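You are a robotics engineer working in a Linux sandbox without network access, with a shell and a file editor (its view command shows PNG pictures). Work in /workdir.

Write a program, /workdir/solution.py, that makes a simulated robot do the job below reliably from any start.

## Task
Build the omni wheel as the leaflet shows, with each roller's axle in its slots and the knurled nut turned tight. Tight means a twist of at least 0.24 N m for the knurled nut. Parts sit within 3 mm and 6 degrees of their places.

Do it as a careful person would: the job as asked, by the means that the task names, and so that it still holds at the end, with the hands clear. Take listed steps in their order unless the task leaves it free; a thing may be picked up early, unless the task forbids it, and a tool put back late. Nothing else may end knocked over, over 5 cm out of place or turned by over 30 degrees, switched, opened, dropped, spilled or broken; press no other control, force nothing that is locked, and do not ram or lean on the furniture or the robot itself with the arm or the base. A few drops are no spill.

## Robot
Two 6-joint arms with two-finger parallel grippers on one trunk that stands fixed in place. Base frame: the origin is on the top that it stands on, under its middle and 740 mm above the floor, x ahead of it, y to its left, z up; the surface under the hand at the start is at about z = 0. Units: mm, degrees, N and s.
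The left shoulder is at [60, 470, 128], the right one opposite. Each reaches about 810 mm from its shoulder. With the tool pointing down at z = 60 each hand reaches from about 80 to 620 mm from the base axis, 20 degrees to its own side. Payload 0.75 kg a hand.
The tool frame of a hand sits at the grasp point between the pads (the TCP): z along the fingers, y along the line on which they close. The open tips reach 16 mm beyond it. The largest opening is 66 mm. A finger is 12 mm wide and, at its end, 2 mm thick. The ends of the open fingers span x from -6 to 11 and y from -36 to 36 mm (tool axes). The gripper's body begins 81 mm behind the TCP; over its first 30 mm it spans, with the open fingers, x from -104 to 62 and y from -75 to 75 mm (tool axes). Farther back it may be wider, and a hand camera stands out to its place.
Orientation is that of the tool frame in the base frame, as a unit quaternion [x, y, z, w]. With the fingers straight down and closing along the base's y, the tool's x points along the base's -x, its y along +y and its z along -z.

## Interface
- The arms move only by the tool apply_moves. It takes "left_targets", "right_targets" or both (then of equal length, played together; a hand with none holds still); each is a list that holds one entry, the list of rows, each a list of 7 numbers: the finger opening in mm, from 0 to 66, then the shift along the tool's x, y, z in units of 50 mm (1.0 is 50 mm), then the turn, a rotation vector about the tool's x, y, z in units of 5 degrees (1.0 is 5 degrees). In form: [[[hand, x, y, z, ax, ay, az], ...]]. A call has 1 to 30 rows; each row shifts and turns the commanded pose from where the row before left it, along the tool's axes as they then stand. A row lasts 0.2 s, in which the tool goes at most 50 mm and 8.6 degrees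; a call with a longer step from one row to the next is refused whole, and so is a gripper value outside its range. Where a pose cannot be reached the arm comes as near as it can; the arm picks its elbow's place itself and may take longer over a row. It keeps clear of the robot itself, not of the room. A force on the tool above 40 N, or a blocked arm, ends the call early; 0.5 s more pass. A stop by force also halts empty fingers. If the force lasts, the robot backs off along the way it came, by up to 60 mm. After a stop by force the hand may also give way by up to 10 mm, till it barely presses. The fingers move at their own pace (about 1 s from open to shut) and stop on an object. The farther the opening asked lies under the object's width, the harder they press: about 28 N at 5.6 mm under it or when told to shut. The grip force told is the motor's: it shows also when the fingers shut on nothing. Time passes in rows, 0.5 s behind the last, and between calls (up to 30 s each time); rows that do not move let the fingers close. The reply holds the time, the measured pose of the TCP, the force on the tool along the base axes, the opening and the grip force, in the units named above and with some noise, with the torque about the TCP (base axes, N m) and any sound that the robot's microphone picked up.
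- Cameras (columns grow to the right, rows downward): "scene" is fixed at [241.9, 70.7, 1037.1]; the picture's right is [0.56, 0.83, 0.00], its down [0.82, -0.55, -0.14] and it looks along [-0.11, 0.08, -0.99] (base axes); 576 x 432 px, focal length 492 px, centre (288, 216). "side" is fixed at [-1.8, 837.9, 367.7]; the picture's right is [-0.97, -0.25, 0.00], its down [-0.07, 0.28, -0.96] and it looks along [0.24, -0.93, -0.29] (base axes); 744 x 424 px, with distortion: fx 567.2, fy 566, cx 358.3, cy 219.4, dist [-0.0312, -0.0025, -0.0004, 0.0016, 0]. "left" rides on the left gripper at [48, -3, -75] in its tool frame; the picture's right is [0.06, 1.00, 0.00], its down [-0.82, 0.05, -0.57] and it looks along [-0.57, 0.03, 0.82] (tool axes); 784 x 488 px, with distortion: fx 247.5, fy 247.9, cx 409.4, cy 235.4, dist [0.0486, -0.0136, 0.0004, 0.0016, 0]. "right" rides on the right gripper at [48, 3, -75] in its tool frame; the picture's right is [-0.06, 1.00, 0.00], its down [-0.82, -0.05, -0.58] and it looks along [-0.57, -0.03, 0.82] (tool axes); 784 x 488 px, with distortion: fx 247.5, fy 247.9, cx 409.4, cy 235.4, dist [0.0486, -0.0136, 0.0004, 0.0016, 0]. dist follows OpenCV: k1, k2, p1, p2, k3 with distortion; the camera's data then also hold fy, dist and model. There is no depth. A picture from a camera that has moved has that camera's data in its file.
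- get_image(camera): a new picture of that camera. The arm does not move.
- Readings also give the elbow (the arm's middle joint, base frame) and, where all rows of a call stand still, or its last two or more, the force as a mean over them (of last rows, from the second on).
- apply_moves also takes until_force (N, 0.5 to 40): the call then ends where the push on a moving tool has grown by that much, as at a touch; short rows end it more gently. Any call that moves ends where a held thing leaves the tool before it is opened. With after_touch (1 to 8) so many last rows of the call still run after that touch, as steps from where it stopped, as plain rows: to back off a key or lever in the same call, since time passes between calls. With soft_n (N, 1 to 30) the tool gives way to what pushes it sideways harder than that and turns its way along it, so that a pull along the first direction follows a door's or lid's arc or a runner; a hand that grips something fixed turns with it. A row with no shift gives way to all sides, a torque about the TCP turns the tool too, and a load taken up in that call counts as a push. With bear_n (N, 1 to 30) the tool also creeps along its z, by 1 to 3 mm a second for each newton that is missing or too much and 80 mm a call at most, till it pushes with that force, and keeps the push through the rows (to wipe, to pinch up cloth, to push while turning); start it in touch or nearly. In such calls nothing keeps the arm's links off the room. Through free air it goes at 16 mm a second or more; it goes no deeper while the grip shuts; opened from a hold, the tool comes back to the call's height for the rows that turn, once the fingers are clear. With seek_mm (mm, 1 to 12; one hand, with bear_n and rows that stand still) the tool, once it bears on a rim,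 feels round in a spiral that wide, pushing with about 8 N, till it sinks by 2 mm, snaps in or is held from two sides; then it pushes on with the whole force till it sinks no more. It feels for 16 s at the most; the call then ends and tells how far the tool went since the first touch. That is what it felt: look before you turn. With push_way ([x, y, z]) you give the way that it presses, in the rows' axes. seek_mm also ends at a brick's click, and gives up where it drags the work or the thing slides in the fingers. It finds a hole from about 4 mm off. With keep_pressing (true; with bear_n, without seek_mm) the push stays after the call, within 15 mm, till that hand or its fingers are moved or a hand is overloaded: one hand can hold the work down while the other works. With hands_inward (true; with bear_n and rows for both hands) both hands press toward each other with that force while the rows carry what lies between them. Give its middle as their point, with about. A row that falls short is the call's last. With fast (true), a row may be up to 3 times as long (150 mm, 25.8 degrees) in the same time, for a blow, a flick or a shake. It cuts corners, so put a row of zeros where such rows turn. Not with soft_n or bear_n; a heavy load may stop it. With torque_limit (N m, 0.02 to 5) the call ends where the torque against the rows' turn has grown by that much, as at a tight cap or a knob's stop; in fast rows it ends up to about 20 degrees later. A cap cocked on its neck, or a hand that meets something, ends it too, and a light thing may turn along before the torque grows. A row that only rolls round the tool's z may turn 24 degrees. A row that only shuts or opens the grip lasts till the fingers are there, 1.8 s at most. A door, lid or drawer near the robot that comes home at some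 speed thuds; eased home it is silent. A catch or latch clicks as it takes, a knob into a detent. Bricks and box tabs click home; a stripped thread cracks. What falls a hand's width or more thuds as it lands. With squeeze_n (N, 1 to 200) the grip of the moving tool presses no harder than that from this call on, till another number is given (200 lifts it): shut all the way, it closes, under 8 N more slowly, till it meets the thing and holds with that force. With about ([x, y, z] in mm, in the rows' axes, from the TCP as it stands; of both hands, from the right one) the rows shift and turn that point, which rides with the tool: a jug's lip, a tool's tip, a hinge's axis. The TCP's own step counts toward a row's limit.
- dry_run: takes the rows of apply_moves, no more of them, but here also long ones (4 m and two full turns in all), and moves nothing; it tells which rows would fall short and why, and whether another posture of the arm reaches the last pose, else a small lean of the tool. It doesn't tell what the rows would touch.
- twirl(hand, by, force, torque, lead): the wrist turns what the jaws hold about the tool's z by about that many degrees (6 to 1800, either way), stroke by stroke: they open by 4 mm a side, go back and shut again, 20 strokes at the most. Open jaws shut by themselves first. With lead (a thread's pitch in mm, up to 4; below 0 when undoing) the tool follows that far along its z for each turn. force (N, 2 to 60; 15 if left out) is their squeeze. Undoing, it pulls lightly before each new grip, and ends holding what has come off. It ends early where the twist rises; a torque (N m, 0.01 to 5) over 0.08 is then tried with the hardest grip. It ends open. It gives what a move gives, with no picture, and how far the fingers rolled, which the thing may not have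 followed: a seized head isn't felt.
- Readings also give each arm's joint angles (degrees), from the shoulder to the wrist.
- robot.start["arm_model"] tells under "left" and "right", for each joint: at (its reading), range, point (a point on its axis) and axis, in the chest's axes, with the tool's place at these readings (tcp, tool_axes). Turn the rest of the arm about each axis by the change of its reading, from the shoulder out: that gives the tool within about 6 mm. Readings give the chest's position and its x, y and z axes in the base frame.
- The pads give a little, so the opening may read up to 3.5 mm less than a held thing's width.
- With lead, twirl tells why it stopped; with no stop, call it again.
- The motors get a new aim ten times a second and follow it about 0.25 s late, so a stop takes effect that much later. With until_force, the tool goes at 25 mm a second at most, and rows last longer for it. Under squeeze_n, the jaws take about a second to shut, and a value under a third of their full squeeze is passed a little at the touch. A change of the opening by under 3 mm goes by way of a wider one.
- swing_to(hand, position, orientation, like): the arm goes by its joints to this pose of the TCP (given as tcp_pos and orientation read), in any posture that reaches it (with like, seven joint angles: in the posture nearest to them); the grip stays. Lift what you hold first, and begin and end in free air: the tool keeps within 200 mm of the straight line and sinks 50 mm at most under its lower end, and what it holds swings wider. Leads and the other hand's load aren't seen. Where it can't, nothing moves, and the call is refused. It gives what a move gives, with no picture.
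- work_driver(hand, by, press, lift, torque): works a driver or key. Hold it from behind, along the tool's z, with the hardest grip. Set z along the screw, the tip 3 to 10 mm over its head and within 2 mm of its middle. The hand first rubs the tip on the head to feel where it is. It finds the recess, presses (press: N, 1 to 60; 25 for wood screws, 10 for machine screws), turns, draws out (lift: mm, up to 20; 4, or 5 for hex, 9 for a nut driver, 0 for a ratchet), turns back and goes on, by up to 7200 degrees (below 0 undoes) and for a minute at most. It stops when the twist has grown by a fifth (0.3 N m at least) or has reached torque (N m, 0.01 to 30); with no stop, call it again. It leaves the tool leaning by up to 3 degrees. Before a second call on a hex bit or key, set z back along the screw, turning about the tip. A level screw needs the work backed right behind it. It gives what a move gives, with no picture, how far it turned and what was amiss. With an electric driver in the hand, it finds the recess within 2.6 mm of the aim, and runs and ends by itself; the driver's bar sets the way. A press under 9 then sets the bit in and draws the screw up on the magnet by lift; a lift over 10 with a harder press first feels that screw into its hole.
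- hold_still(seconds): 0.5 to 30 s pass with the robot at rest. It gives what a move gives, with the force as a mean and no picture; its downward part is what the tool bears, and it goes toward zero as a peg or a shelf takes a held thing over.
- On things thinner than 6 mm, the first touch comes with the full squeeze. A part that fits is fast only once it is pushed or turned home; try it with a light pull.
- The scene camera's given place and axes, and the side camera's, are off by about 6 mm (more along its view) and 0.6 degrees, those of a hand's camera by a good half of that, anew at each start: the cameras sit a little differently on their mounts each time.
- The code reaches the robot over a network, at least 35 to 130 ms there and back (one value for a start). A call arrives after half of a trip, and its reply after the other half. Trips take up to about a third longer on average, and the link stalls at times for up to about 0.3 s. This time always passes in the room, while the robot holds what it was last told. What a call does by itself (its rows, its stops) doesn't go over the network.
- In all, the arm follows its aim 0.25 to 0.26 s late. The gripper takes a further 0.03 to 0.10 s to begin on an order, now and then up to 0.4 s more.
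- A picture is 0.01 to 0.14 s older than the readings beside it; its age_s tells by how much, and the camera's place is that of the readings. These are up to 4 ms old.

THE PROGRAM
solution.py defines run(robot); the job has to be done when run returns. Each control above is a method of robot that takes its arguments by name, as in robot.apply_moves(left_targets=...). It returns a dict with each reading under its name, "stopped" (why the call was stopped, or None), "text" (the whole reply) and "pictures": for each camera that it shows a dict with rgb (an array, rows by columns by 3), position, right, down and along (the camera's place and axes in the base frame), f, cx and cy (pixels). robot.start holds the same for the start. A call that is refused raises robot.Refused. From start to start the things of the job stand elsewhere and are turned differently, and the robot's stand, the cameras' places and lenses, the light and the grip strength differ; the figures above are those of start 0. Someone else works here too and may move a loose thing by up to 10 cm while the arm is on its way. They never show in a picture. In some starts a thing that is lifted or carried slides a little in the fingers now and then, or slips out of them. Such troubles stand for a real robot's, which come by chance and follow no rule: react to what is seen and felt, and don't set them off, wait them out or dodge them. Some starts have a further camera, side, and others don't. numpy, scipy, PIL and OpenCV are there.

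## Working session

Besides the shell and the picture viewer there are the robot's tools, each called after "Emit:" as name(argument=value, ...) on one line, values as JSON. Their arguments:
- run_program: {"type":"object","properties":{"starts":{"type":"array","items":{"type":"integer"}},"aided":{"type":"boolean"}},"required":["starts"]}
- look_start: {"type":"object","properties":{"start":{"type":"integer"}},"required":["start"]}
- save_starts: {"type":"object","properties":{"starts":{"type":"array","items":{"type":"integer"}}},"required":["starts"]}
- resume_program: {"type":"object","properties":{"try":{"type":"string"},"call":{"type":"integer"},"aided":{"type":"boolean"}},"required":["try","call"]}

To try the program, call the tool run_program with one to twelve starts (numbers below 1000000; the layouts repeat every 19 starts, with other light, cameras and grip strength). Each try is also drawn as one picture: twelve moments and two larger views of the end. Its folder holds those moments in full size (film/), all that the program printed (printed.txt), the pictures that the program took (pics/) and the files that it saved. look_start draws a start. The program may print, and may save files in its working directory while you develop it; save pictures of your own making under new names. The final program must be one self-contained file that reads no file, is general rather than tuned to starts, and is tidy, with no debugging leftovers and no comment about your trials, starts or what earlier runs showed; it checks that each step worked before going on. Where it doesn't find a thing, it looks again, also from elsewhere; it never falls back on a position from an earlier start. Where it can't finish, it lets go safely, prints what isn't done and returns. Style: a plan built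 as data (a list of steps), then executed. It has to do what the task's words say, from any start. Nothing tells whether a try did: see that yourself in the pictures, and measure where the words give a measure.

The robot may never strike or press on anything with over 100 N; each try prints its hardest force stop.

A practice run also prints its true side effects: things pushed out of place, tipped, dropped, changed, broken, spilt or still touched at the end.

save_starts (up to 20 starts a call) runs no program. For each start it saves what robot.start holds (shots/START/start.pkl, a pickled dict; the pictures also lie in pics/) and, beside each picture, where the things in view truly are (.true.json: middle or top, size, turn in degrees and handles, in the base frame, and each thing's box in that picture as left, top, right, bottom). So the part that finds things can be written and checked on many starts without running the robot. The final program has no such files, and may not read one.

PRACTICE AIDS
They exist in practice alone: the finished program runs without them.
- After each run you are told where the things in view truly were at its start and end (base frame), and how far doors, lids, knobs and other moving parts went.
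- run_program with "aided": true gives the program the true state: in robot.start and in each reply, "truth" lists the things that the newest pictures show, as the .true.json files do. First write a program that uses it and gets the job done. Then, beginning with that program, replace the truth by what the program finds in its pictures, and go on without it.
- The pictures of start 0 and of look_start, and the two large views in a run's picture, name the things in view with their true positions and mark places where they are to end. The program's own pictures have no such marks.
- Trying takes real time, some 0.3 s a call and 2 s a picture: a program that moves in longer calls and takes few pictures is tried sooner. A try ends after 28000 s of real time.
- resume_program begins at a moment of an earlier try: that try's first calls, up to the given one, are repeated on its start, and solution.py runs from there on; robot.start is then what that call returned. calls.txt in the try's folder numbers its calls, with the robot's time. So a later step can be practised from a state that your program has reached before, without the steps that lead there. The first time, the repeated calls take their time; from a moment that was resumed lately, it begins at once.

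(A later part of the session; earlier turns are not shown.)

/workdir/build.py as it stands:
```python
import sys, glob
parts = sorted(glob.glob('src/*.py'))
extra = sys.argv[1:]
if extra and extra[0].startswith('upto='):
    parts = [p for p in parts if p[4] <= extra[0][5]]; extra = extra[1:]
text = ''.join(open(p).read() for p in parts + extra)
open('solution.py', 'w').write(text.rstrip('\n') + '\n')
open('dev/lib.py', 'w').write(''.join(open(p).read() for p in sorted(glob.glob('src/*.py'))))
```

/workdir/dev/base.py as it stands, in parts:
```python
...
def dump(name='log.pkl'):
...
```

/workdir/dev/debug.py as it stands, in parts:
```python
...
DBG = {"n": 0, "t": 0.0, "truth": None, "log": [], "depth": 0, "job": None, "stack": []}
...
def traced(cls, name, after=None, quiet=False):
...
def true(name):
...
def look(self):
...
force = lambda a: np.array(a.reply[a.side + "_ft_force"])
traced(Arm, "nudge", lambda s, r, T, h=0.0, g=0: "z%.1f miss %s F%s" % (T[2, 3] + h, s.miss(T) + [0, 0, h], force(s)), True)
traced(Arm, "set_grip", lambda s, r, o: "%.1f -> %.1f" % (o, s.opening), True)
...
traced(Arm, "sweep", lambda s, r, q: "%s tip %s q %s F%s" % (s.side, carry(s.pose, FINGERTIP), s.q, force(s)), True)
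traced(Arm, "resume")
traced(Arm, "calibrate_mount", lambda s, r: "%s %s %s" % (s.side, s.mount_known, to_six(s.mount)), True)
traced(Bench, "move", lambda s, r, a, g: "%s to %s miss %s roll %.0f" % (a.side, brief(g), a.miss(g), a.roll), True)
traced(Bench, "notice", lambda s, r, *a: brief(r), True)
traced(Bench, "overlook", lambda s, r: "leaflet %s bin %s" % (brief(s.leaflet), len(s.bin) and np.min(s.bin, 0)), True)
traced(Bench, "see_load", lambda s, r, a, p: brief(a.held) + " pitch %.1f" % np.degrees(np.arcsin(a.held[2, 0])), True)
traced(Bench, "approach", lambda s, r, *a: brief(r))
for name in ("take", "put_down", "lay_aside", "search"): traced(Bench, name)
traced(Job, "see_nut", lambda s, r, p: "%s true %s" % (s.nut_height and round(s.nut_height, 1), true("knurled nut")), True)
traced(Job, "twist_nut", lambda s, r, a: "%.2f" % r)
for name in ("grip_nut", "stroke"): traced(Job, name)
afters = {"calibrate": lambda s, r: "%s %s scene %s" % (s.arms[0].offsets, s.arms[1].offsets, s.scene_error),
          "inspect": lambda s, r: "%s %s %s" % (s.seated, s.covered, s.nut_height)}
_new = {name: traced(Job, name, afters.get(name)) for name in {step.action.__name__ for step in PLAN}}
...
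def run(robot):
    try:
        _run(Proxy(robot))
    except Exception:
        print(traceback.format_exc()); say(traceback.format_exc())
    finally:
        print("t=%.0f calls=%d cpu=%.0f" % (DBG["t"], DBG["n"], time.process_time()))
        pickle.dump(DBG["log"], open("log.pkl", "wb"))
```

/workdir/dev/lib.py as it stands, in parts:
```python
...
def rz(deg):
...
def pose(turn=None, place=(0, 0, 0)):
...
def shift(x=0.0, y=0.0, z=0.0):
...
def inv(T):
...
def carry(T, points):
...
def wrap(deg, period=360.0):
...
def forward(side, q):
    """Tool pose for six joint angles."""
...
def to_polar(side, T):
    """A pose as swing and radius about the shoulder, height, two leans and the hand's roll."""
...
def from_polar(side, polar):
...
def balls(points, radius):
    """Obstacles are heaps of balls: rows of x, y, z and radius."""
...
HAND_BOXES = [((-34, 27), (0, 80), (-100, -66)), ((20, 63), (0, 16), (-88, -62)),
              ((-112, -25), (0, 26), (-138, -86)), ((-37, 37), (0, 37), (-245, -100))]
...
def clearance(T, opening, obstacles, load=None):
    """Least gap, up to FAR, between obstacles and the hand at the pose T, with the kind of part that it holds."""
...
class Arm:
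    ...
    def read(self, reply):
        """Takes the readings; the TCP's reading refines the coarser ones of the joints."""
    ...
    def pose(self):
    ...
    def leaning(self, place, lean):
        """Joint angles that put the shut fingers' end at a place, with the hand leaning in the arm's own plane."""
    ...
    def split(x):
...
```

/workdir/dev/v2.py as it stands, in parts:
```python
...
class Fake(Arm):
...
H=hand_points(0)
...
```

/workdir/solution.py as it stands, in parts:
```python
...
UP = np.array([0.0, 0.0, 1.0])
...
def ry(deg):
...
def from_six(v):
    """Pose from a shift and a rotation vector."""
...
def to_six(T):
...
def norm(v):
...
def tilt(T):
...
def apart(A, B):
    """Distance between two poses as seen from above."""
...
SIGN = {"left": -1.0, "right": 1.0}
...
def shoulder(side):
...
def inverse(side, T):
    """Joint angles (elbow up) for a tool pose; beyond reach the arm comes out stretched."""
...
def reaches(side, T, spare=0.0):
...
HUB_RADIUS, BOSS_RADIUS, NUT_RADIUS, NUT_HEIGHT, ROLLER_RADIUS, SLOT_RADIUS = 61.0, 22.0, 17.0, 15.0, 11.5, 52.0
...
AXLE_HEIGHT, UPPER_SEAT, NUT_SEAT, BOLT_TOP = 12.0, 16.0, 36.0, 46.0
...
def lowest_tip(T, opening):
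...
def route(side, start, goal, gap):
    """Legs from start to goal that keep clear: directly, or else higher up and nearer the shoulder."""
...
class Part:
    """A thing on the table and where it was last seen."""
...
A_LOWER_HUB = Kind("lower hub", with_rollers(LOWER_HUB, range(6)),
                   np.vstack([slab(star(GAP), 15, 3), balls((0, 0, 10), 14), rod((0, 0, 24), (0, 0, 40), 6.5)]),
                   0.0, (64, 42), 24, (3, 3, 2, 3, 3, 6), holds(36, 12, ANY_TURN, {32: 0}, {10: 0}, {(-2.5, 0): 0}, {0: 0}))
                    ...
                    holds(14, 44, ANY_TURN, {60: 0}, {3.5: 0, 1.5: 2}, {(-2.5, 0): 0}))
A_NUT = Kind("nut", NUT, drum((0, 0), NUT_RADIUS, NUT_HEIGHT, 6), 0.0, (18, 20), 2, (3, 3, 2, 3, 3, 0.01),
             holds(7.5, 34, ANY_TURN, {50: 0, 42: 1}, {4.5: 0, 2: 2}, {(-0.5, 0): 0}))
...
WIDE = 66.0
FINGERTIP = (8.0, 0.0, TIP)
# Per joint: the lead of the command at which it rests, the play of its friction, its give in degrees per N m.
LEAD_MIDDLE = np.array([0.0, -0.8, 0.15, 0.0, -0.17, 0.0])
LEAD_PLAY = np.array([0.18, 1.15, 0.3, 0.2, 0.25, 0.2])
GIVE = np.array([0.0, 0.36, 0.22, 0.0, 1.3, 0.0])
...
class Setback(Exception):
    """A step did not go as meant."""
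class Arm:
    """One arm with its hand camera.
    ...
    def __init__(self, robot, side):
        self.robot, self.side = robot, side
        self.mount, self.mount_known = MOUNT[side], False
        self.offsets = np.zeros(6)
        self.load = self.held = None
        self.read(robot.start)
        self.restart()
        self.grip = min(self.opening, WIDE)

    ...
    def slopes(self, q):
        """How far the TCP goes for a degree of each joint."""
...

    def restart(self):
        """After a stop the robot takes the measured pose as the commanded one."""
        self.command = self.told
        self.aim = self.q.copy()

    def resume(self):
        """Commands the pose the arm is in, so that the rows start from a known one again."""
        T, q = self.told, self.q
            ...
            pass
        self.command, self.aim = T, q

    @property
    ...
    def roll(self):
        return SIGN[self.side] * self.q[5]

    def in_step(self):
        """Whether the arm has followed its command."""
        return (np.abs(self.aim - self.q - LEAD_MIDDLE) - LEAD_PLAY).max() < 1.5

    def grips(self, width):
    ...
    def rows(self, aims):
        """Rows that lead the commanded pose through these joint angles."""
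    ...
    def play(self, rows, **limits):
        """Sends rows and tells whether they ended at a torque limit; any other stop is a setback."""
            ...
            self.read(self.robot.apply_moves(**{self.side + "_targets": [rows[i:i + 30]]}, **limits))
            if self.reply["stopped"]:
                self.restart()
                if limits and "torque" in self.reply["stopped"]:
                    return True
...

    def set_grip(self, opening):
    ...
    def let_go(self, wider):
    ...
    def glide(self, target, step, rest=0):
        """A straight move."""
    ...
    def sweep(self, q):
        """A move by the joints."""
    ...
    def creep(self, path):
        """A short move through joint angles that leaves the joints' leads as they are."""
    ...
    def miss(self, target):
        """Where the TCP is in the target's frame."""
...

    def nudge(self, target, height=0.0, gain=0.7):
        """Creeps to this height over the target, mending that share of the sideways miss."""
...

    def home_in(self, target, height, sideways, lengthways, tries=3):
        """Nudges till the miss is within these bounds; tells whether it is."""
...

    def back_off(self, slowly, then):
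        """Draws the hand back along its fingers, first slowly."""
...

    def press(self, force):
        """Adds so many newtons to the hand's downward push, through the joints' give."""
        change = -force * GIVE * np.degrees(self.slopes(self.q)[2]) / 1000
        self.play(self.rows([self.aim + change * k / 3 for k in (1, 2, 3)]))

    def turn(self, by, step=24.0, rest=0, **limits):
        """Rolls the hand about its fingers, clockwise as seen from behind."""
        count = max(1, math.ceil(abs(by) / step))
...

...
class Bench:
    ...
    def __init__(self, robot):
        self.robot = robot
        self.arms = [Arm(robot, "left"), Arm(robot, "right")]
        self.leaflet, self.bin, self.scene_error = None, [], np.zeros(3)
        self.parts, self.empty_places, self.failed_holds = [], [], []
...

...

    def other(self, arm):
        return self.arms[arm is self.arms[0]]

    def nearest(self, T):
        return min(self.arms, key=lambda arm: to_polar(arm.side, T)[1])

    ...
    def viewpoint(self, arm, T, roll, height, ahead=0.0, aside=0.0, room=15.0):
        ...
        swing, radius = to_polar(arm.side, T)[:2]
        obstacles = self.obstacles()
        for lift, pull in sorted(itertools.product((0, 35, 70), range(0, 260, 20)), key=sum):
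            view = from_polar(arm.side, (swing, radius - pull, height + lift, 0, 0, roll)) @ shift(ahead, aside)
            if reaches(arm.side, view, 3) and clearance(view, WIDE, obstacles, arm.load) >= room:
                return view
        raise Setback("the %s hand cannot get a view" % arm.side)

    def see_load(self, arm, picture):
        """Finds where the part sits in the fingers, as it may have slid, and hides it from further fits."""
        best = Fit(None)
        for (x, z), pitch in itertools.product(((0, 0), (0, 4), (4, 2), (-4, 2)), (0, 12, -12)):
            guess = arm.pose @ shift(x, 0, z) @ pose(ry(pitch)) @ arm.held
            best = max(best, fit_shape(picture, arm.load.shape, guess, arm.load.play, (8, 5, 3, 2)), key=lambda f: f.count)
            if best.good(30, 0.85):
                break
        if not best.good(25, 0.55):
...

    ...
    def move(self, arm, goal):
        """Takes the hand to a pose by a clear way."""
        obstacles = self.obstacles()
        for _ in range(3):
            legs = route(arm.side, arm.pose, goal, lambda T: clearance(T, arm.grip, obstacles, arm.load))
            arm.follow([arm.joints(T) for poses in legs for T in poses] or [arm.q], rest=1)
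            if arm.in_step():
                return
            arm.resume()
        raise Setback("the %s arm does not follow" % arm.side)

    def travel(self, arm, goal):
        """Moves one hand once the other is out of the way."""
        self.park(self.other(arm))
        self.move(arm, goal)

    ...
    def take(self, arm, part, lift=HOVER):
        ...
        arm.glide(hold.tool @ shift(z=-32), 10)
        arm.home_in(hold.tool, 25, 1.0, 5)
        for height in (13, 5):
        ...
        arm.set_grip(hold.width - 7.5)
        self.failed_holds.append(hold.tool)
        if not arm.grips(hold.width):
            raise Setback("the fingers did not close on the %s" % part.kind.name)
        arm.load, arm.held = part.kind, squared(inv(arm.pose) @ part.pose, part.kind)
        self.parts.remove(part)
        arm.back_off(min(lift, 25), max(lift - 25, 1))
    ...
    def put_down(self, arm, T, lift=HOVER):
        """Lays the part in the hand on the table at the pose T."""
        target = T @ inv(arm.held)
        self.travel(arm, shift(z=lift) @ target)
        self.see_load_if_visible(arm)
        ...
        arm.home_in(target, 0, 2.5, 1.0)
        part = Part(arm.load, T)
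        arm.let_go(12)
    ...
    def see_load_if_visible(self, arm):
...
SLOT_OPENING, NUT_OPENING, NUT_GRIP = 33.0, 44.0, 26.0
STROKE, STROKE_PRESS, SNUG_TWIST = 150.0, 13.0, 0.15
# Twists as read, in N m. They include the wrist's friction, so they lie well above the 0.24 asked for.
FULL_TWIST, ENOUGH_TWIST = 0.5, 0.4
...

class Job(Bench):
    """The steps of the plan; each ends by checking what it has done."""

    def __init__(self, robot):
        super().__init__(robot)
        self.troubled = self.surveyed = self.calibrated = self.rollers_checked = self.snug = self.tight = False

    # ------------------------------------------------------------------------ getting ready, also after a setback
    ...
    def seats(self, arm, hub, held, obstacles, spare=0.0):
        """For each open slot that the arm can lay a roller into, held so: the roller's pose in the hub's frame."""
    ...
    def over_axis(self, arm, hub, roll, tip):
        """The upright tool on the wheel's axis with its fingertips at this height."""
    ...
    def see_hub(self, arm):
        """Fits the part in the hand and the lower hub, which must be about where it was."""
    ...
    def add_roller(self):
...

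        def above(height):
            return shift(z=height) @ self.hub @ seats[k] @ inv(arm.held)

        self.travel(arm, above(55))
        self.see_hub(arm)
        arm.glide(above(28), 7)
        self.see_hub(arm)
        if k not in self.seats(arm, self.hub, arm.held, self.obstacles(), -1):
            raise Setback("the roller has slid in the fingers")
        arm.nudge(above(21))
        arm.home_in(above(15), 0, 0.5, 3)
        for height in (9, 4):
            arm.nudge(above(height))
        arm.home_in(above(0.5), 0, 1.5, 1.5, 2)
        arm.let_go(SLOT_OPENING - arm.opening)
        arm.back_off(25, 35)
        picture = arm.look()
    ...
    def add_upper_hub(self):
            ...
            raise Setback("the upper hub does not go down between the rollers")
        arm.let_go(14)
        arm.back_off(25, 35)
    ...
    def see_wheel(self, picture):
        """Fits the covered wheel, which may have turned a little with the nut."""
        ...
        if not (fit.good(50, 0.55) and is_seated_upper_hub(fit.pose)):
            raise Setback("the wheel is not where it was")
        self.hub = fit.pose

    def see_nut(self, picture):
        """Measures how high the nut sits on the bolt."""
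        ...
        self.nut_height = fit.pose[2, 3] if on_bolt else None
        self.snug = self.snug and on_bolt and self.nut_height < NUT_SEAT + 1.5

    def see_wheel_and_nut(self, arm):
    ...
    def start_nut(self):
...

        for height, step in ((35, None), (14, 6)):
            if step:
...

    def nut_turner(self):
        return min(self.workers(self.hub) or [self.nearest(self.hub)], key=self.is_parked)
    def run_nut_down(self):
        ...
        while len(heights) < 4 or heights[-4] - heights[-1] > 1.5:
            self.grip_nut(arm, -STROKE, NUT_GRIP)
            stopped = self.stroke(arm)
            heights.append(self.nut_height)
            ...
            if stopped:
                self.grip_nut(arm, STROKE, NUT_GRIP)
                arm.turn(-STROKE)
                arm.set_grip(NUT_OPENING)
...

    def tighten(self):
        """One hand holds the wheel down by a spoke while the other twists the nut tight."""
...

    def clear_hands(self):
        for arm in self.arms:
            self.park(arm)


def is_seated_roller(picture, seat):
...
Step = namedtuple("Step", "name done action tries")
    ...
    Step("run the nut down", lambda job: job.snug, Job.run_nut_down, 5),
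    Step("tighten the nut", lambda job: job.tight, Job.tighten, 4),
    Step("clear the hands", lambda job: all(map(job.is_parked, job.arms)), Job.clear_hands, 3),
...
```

```bash
cd /workdir && cat > dev/v3.py <<'EOF'
exec(open('dev/v2.py').read().split("for hub in")[0])
import lib
lib.HAND_BOXES.pop()
def cl(T,obs):
    p=carry(inv(T),obs[:,:3]); m=p[:,2]<-100
    return min(clearance(T,44,obs), (np.hypot(p[m,0],p[m,1])-37).min() if m.any() else 30)
hub=(320,0)
for lean in (50,54,57,60):
  for dsp in (-30,0,30):
    hubT=shift(*hub,0); w,h='right',Fake('left')
    d=math.degrees(math.atan2(470-hub[1],60-hub[0]))
    place=carry(hubT@pose(rz(d+dsp)),(51,0,24))
    q=h.leaning(place,lean); T=forward('left',q)
    obs=balls(carry(T,H),0.1)
    facing=wrap(to_polar(w,hubT)[0]-to_polar('left',hubT)[0])
    low=carry(T,H[H[:,2]<-60])[:,2].min()
    print(lean,dsp,'q5 %.0f low %.0f'%(q[4],low),[ (o,round(cl(from_polar(w,(*to_polar(w,hubT)[:2],57,0,0,facing+o)),obs))) for o in range(-60,61,15)])
EOF
python3 dev/v3.py
```

```text
50 -30 q5 -10 low 32 [(-60, 0), (-45, 0), (-30, 6), (-15, 7), (0, 7), (15, 7), (30, 7), (45, 3), (60, 0)]
50 0 q5 -11 low 32 [(-60, 0), (-45, 6), (-30, 13), (-15, 14), (0, 15), (15, 14), (30, 13), (45, 6), (60, 0)]
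50 30 q5 -10 low 32 [(-60, 0), (-45, 3), (-30, 7), (-15, 7), (0, 7), (15, 7), (30, 6), (45, 0), (60, 0)]
54 -30 q5 -17 low 25 [(-60, 0), (-45, 1), (-30, 11), (-15, 13), (0, 14), (15, 13), (30, 16), (45, 7), (60, 0)]
54 0 q5 -18 low 25 [(-60, 0), (-45, 10), (-30, 19), (-15, 20), (0, 21), (15, 20), (30, 19), (45, 10), (60, 0)]
54 30 q5 -17 low 25 [(-60, 0), (-45, 7), (-30, 16), (-15, 13), (0, 14), (15, 13), (30, 11), (45, 1), (60, 0)]
57 -30 q5 -23 low 20 [(-60, 0), (-45, 5), (-30, 16), (-15, 18), (0, 19), (15, 18), (30, 21), (45, 10), (60, 3)]
57 0 q5 -23 low 20 [(-60, 5), (-45, 14), (-30, 23), (-15, 25), (0, 26), (15, 25), (30, 23), (45, 14), (60, 5)]
57 30 q5 -23 low 20 [(-60, 3), (-45, 10), (-30, 21), (-15, 18), (0, 19), (15, 18), (30, 16), (45, 5), (60, 0)]
60 -30 q5 -28 low 15 [(-60, 3), (-45, 9), (-30, 21), (-15, 23), (0, 24), (15, 23), (30, 25), (45, 13), (60, 8)]
60 0 q5 -29 low 15 [(-60, 8), (-45, 19), (-30, 28), (-15, 29), (0, 30), (15, 29), (30, 28), (45, 19), (60, 8)]
60 30 q5 -28 low 15 [(-60, 8), (-45, 13), (-30, 25), (-15, 23), (0, 24), (15, 23), (30, 21), (45, 9), (60, 3)]
```

```bash
cd /workdir && python3 - <<'EOF'
import re
def sub(path, old, new):
    s = open(path).read()
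    assert s.count(old) == 1, (path, s.count(old), old[:60])
    open(path, 'w').write(s.replace(old, new))
def between(path, a, b, new):
    s = open(path).read()
    i = s.index(a); j = s.index(b, i)
    open(path, 'w').write(s[:i] + new + s[j:])
E, F, G, H, D = ('src/%s.py' % n for n in ('e_arm', 'f_bench', 'g_job', 'h_plan', 'd_room'))
sub(E, "LEAD_MIDDLE = np.array([0.0, -0.8, 0.15, 0.0, -0.17, 0.0])", "LEAD_MIDDLE = np.array([0.0, -1.5, 0.0, 0.0, -0.1, 0.0])")
sub(E, """        self.load = self.held = None
        self.read(robot.start)
        self.restart()
        self.grip""", """        self.partner = self.load = self.held = None
        self.restart(robot.start)
        self.lost = True
        self.grip""")
between(E, "    def restart(self):", "    def resume(self):", '''    def restart(self, reply):
        """After a stop the robot takes the measured pose as the commanded one."""
        self.read(reply)
        self.command, self.aim, self.lost = self.told, self.q, False

''')
sub(E, "        self.command, self.aim = T, q\n", "        self.command, self.aim, self.lost = T, q, False\n")
sub(E, "        return SIGN[self.side] * self.q[5]\n", "        return to_polar(self.side, self.pose)[5]\n")
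sub(E, "        return (np.abs(self.aim - self.q - LEAD_MIDDLE) - LEAD_PLAY).max() < 1.5", "        return not self.lost and (np.abs(self.aim - self.q - LEAD_MIDDLE) - LEAD_PLAY).max() < 1.5")
sub(E, """            if self.reply["stopped"]:
                self.restart()
""", """            self.lost |= "out of reach" in self.reply["text"]
            if self.reply["stopped"]:
                for arm in (self, self.partner):
                    arm.restart(self.reply)
""")
between(E, "    def nudge(self", "    def back_off(", '''    def nudge(self, target):
        """Adds to the command most of what is missing to the target, but never draws back."""
        error = to_six(inv(self.pose) @ target)
        error[2] = max(error[2], 0)
        error *= (0.7, 0.7, 1, 0.7, 0.7, 0.7) * (np.abs(error) > (0, 0, 0, 1.2, 1.2, 0.3))
        start, count = self.command, max(1, math.ceil(norm(error) / 2))
        self.play(self.rows([inverse(self.side, start @ from_six(error * k / count)) for k in range(1, count + 1)]))

    def descend(self, above, heights, gates=(), within=0.7):
        """Nudges down through the poses above(height), trying harder to hit those at the gates.

        Tells whether the hand got down to the last, or something is in its way.
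        """
        lag = 0.0
        for height in heights:
            for _ in range(3):
                self.nudge(above(height))
                x, y, z = self.miss(above(height))
                lag = max(lag - z - 1, 0)
                if lag > 14:
                    return False
                if not (height in gates and math.hypot(x, y) > within and z < 2 or height == heights[-1] and z < -1.2):
                    break
        return z > -2

''')
between(E, "    def press(self", "    def turn(", '''    def press(self, force):
        """Pushes down with so many newtons through the joints' give; with none, the arm just bears itself."""
        give = -force * GIVE * np.degrees(self.slopes(self.q)[2]) / 1000
        aim = self.q + LEAD_MIDDLE + give + np.clip(5 * give, -LEAD_PLAY, LEAD_PLAY)
        self.play(self.rows(np.linspace(self.aim, aim, 4)[1:]))

''')
sub(F, """        self.arms = [Arm(robot, "left"), Arm(robot, "right")]
""", """        self.arms = left, right = Arm(robot, "left"), Arm(robot, "right")
        left.partner, right.partner = right, left
""")
between(F, "    def other(self, arm):", "    def nearest(", "")
for path in (F, G):
    s = open(path).read().replace("self.other(arm)", "arm.partner"); open(path, 'w').write(s)
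between(F, "        for (x, z), pitch in itertools", "            best = max(best, fit_shape", """        turns = [ry(0), ry(12), ry(-12), rz(12), rz(-12)]
        for (x, z), turn in itertools.product(((0, 0), (0, 4), (4, 2), (-4, 2)), turns):
            guess = arm.pose @ pose(turn, (x, 0, z)) @ arm.held
""")
sub(F, """        for _ in range(3):
            legs = route(""", """        for _ in range(3):
            if not arm.in_step():
                arm.resume()
            legs = route(""")
sub(F, """                return
            arm.resume()
""", """                return
""")
between(F, "        arm.home_in(hold.tool, 25", "        if not arm.grips(hold.width):\n            raise Setback(\"the fingers did", """        self.failed_holds.append(hold.tool)
        if not arm.descend(lambda height: hold.tool @ shift(z=-height), (25, 14, 6, 0), (25,), 1.0):
            raise Setback("the fingers do not get down to the %s" % part.kind.name)
        arm.set_grip(hold.width - 7.5)
""")
between(F, "        target = T @ inv(arm.held)\n        self.travel", "        part = Part(arm.load, T)", """        def above(height):
            return shift(z=height) @ T @ inv(arm.held)

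        self.travel(arm, above(lift))
        self.see_load_if_visible(arm)
        arm.glide(above(16), 8)
        arm.descend(above, (9, 4, 0))
""")
sub(D, "(3, 3, 2, 3, 3, 0.01),", "(3, 3, 2, 0.3, 0.3, 0.01),")

between(G, "        self.travel(arm, above(55))\n        self.see_hub(arm)\n        arm.glide(above(28)", "        arm.let_go(SLOT_OPENING", """        self.travel(arm, above(55))
        for _ in range(3):
            self.see_hub(arm)
            arm.glide(above(30), 7)
            self.see_hub(arm)
            if k not in self.seats(arm, self.hub, arm.held, self.obstacles(), -1):
                raise Setback("the roller has slid in the fingers")
            if arm.descend(above, (24, 19, 15, 11, 7.5, 3.5, 0.3), (15, 7.5)):
                break
            arm.back_off(25, 20)
        else:
            raise Setback("the roller's axle does not go into its slots")
""")
between(G, "        obstacles = self.obstacles()\n        self.travel(arm, max((above(55)", "        arm.let_go(14)", """        obstacles = self.obstacles()
        for _ in range(3):
            self.travel(arm, max((above(58) @ shift(y=aside) for aside in (95, -95)),
                                 key=lambda T: (reaches(arm.side, T), clearance(T, arm.grip, obstacles, arm.load) > 10,
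                                                -to_polar(arm.side, T)[1])))
            self.see_hub(arm)
            self.travel(arm, above(62))
            arm.glide(above(48), 5)
            self.see_load(arm, arm.look())
            if arm.descend(above, (42, 37, 33, 29, 24, 17, 11, 7, 3, -0.3), (37, 33), 0.6):
                break
            arm.back_off(25, max(UPPER_SEAT + 35 - (arm.pose @ arm.held)[2, 3], 1))
        else:
            raise Setback("the upper hub does not go down between the rollers")
""")
sub(G, """            raise Setback("the wheel is not where it was")
        self.hub = fit.pose
""", """            raise Setback("the wheel is not where it was")
        self.hub = fit.pose
        picture.camera = shift(z=UPPER_SEAT - fit.pose[2, 3]) @ picture.camera
""")
sub(G, """        self.snug = self.snug and on_bolt and self.nut_height < NUT_SEAT + 1.5
""", """        if not on_bolt or self.nut_height > NUT_SEAT + 2:
            self.snug, self.twists = False, []
""")
between(G, "        for height, step in ((35, None)", "    def nut_turner(self):", '''        def check():
            picture = arm.look()
            self.see_load(arm, picture)
            self.see_wheel(picture)
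            if tilt(arm.held) > 5 or norm(arm.held[:2, 3]) > 4.5:
                raise Setback("the nut sits askew in the fingers")

        self.travel(arm, above(38))
        check()
        arm.glide(above(19), 6)
        check()
        arm.descend(above, (13, 8, 4, 0), (8, 4), 0.6)
        arm.load, self.nut_height = None, BOLT_TOP
        self.stroke(arm)

    def stroke(self, arm):
        """Turns the gripped nut with a light push till the wrist or the nut stops; tells whether the nut did."""
        arm.press(STROKE_PRESS)
        stopped = arm.turn(STROKE - arm.roll, torque_limit=SNUG_TWIST)
        arm.press(0)
        arm.set_grip(NUT_OPENING)
        self.see_wheel_and_nut(arm)
        return stopped

    def around_nut(self, arm, roll, back=0.0):
        """Brings the open fingers round the nut at this roll, clear of the upper hub."""
        def above(height):
            return self.over_axis(arm, self.hub, roll, max(NUT_SEAT + 6, self.nut_height + 3) + height) @ shift(-back)

        if apart(arm.pose, self.hub) > 6 or arm.pose[2, 3] > 72:
            arm.grip = WIDE
            self.travel(arm, above(45))
            self.see_wheel_and_nut(arm)
            arm.grip = NUT_OPENING + 6
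            arm.glide(above(26), 6)
            arm.descend(above, (20, 12, 5, 0), (20,), 1.5)
        arm.turn(roll - arm.roll)
        for _ in range(3):
            x, y, z = arm.miss(above(0))
            if math.hypot(x, y) < 1.8 and abs(z) < 2:
                return
            arm.glide(above(22), 6)
            arm.glide(above(13), 4)
            arm.descend(above, (8, 4, 0))
        raise Setback("the fingers do not get round the nut")

    def grip_nut(self, arm, grip):
        arm.set_grip(grip)
        if not arm.grips(2 * NUT_RADIUS):
            raise Setback("the fingers did not close on the nut")

''')
sub(G, "            self.grip_nut(arm, -STROKE, NUT_GRIP)\n", "            self.around_nut(arm, -STROKE)\n            self.grip_nut(arm, NUT_GRIP)\n")
sub(G, "                self.grip_nut(arm, STROKE, NUT_GRIP)\n", "                self.around_nut(arm, STROKE)\n                self.grip_nut(arm, NUT_GRIP)\n")
between(G, "    def tighten(self):", "    def clear_hands(self):", '''    def is_tight(self):
        """The first rounds go for the full twist; if the fingers keep slipping short of it, less will do."""
        return max(self.twists, default=0) >= (FULL_TWIST if len(self.twists) < 3 else ENOUGH_TWIST)

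    def tighten(self):
        """One hand holds the wheel down by a spoke while the other twists the nut, in small steps."""
        arm = self.nut_turner()
        facing = wrap(to_polar(arm.side, self.hub)[0] - to_polar(arm.partner.side, self.hub)[0])
        self.around_nut(arm, max(facing - TWIST_ROOM - 6, -STROKE), 2)
        arm.turn(6, 1.0)
        friction, twist = max(arm.twist, 0.03), 0.0
        self.grip_nut(arm, 0)
        with self.holding_down(arm.partner):
            while twist < FULL_TWIST and arm.roll < min(facing + TWIST_ROOM, 160) and arm.in_reach_of_twist():
                arm.turn(2.5, 1.0, rest=3)
                if arm.grips(2 * NUT_RADIUS) and lowest_tip(arm.pose, arm.opening) > NUT_SEAT + 2:
                    twist = max(twist, arm.twist - friction)
            arm.press(0)
            arm.set_grip(NUT_OPENING)
        self.twists.append(twist)
        self.see_wheel_and_nut(arm)

    @contextmanager
    def holding_down(self, arm):
        """The shut fingers lean in from their shoulder's side and press on the nearest spoke."""
        place = min((carry(self.hub @ pose(rz(30 + 60 * k)), (51, 0, UPPER_SEAT + 8)) for k in range(6)),
                    key=lambda place: norm(place - shoulder(arm.side)))
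        back = (shoulder(arm.side) - place) * [1, 1, 0]
        back /= norm(back)
        obstacles = self.obstacles(A_LOWER_HUB)
        lean = max(HELPER_LEANS, key=lambda lean: min(
            clearance(forward(arm.side, arm.leaning(place, lean) + arm.offsets), 0, obstacles), 8))
        way = [arm.leaning(place + 140 * back + 110 * UP, 0), arm.leaning(place + 60 * back + 80 * UP, lean),
               arm.leaning(place + 22 * UP, lean)]
        arm.grip = 0.0
        self.move(arm, forward(arm.side, way[0] + arm.offsets))
        try:
            for q in way[1:]:
                arm.sweep(q)
            for height in (12, 5, -1, -4):
                arm.creep(np.linspace(arm.q, arm.leaning(place + height * UP, lean), 5)[1:])
            arm.press(HELPER_PRESS)
            if abs(carry(arm.pose, FINGERTIP)[2] - place[2]) > 5:
                raise Setback("the helping hand has missed the spoke")
            yield
        finally:
            for q in way[::-1]:
                arm.sweep(q)
            arm.grip = WIDE

''')
sub(G, "            while twist < FULL_TWIST and arm.roll < min(facing + TWIST_ROOM, 160) and arm.in_reach_of_twist():\n                arm.turn(2.5, 1.0, rest=3)\n",
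 "            for _ in range(round((min(facing + TWIST_ROOM, 160) - arm.roll) / 2.5)):\n                arm.turn(2.5, 1.0, rest=3)\n")
sub(G, "                    twist = max(twist, arm.twist - friction)\n", "                    twist = max(twist, arm.twist - friction)\n                if twist >= FULL_TWIST:\n                    break\n")
between(G, "# Twists as read", "\n\nclass Job", """# Twists beyond the wrist's own friction, in N m, with a margin over the 0.24 asked for; the roll that is free for them.
FULL_TWIST, ENOUGH_TWIST, TWIST_ROOM = 0.39, 0.31, 27.0
HELPER_LEANS, HELPER_PRESS = (54.0, 50.0), 20.0
""")
sub(G, "self.rollers_checked = self.snug = self.tight = False\n", "self.rollers_checked = self.snug = False\n        self.twists = []\n")
sub(G, """    def clear_hands(self):
        for arm in self.arms:
""", """    def clear_hands(self):
        for arm in self.arms:
            if arm.pose[2, 3] < 80:
                arm.back_off(25, 25)
""")
sub(H, 'Step("tighten the nut", lambda job: job.tight, Job.tighten, 4)', 'Step("tighten the nut", Job.is_tight, Job.tighten, 7)')

B = 'dev/debug.py'
sub(B, 'lambda s, r, T, h=0.0, g=0: "z%.1f miss %s F%s" % (T[2, 3] + h, s.miss(T) + [0, 0, h], force(s))', 'lambda s, r, T: "z%.1f miss %s F%s" % (T[2, 3], to_six(inv(T) @ s.pose), force(s))')
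sub(B, 'traced(Job, "twist_nut", lambda s, r, a: "%.2f" % r)\n', '')
sub(B, 'for name in ("grip_nut", "stroke")', 'for name in ("around_nut", "stroke")')
sub(B, '"inspect": lambda s, r:', '"tighten": lambda s, r: "twists %s true %s %s" % (s.twists, true("knurled nut"), true("lower hub")),\n          "inspect": lambda s, r:')
sub(B, 'traced(Arm, "resume")', '''traced(Arm, "resume")
traced(Arm, "descend", lambda s, r, *a: "" if r else "BLOCKED", True)
_follow = Arm.follow
def follow(self, path, rest=0):
    path = np.vstack([self.q, path]); _follow(self, path[1:], rest)
    DBG["leads"].append((self.side, self.q, self.aim - self.q, path[-1] - path[max(len(path) - 4, 0)], rest, bool(self.load)))
Arm.follow = follow
DBG["leads"] = []''')
sub(B, 'pickle.dump(DBG["log"], open("log.pkl", "wb"))', 'pickle.dump(DBG["log"], open("log.pkl", "wb")); pickle.dump(DBG["leads"], open("leads.pkl", "wb"))')
EOF
python3 build.py dev/debug.py && python3 -m pyflakes solution.py 2>/dev/null | head; grep -n "home_in\|\.tight\b\|self\.other" src/*.py; cat dev/tplan.py | head -30
```

```text
src/b_vision.py:138:        self.colour, self.solids, self.others = colour, list(solids), list(others)
src/b_vision.py:143:        for solid in self.solids + self.others:
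from u import *
class R:
    class Refused(Exception): pass
KN={'roller':A_ROLLER,'lower hub':A_LOWER_HUB,'upper hub':AN_UPPER_HUB,'knurled nut':A_NUT,'roller holder':A_HOLDER}
def make(st):
    r=R(); r.start=pickle.load(open(f'../shots/{st}/start.pkl','rb'))
    j=Job(r); seen=set()
    for t in truth(st):
        c=t['centre']; key=(t['name'],round(c[0]/5),round(c[1]/5))
        if t['name'] in KN:
            k=KN[t['name']]
            yaw=t['yaw']+(90 if k is A_HOLDER else 0)
            j.parts.append(Part(k,pose(rz(yaw),(c[0],c[1],(c[2] if c[2]>13 else 11.5) if k is A_ROLLER else 0))))
        if t['name']=='leaflet':
            a=t['yaw']+90; j.leaflet=pose(rz(a),np.r_[np.array(c[:2])-96*rz(a)[:2,0],0])
        if t['name']=='parts bin':
            j.bin=[(c[0]+x,c[1]+y) for x in np.linspace(-118,118,12) for y in (-75,75)]+[(c[0]-118,c[1]+y) for y in np.linspace(-75,75,8)]
    return j
if __name__=='__main__':
  for st in range(19):
    j=make(st); t0=time.time()
    print(st,j.hub[:2,3],'suits',j.suits(j.hub),'workers',[a.side for a in j.workers(j.hub)],'slots',[len(j.open_slots(a,j.hub)) for a in j.arms],'%.2fs'%(time.time()-t0))
    for p in j.parts:
        if p.kind in (A_HOLDER,A_LOWER_HUB): continue
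        hs=[j.likely_hold(a,p) for a in j.arms]
        if min([h.cost for h in hs if h]+[99])>0.5:
            print('     ',p.kind.name,p.pose[:3,3],[h and '%.1f tilt%d turn%d w%d o%d'%(h.cost,round(tilt(h.tool)),round(wrap(heading(inv(p.pose)@h.tool),180)),h.width,h.opening) for h in hs])
    print('      %.1fs'%(time.time()-t0), 'plain', [sum(1 for p in j.known(A_ROLLER) if j.best_hold(a,p,j.obstacles(p),PLAIN)) for a in j.arms])
```

```bash
cd /workdir && sed -i 's/arm.descend(above, (13, 8, 4, 0), (8, 4), 0.6)/arm.descend(above, (13, 8, 4, -0.5), (8, 4), 0.6)/' src/g_job.py && python3 build.py dev/debug.py && cat > dev/names.py <<'EOF'
import ast, builtins, sys
t=ast.parse(open('/workdir/solution.py').read())
stored={n.id for n in ast.walk(t) if isinstance(n,ast.Name) and isinstance(n.ctx,ast.Store)}|{n.name for n in ast.walk(t) if isinstance(n,(ast.FunctionDef,ast.ClassDef))}|{a.arg for a in ast.walk(t) if isinstance(a,ast.arg)}|{(a.asname or a.name) for a in ast.walk(t) if isinstance(a,ast.alias)}|{h.name for h in ast.walk(t) if isinstance(h,ast.ExceptHandler)}
loaded={n.id for n in ast.walk(t) if isinstance(n,ast.Name) and isinstance(n.ctx,ast.Load)}
attrs={n.attr for n in ast.walk(t) if isinstance(n,ast.Attribute) and isinstance(n.ctx,ast.Load)}
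sattrs={n.attr for n in ast.walk(t) if isinstance(n,ast.Attribute) and isinstance(n.ctx,ast.Store)}
print('undefined',loaded-stored-set(dir(builtins)))
print('unused',sorted(x for x in stored-loaded-attrs-{None} if not x.startswith('__')), sattrs-attrs)
print('attrs?',sorted(n.attr for n in ast.walk(t) if isinstance(n,ast.Attribute) and isinstance(n.value,ast.Name) and n.value.id in('self','arm','job','Job','picture') and n.attr not in stored|sattrs))
print('long',[i+1 for i,l in enumerate(open('/workdir/solution.py')) if len(l)>125])
EOF
python3 dev/names.py
```

```text
undefined set()
unused ['_', '_fit_shape'] {'spread'}
attrs? []
long [1243, 1319, 1343, 1825, 1835, 1866, 1887, 1895]
```

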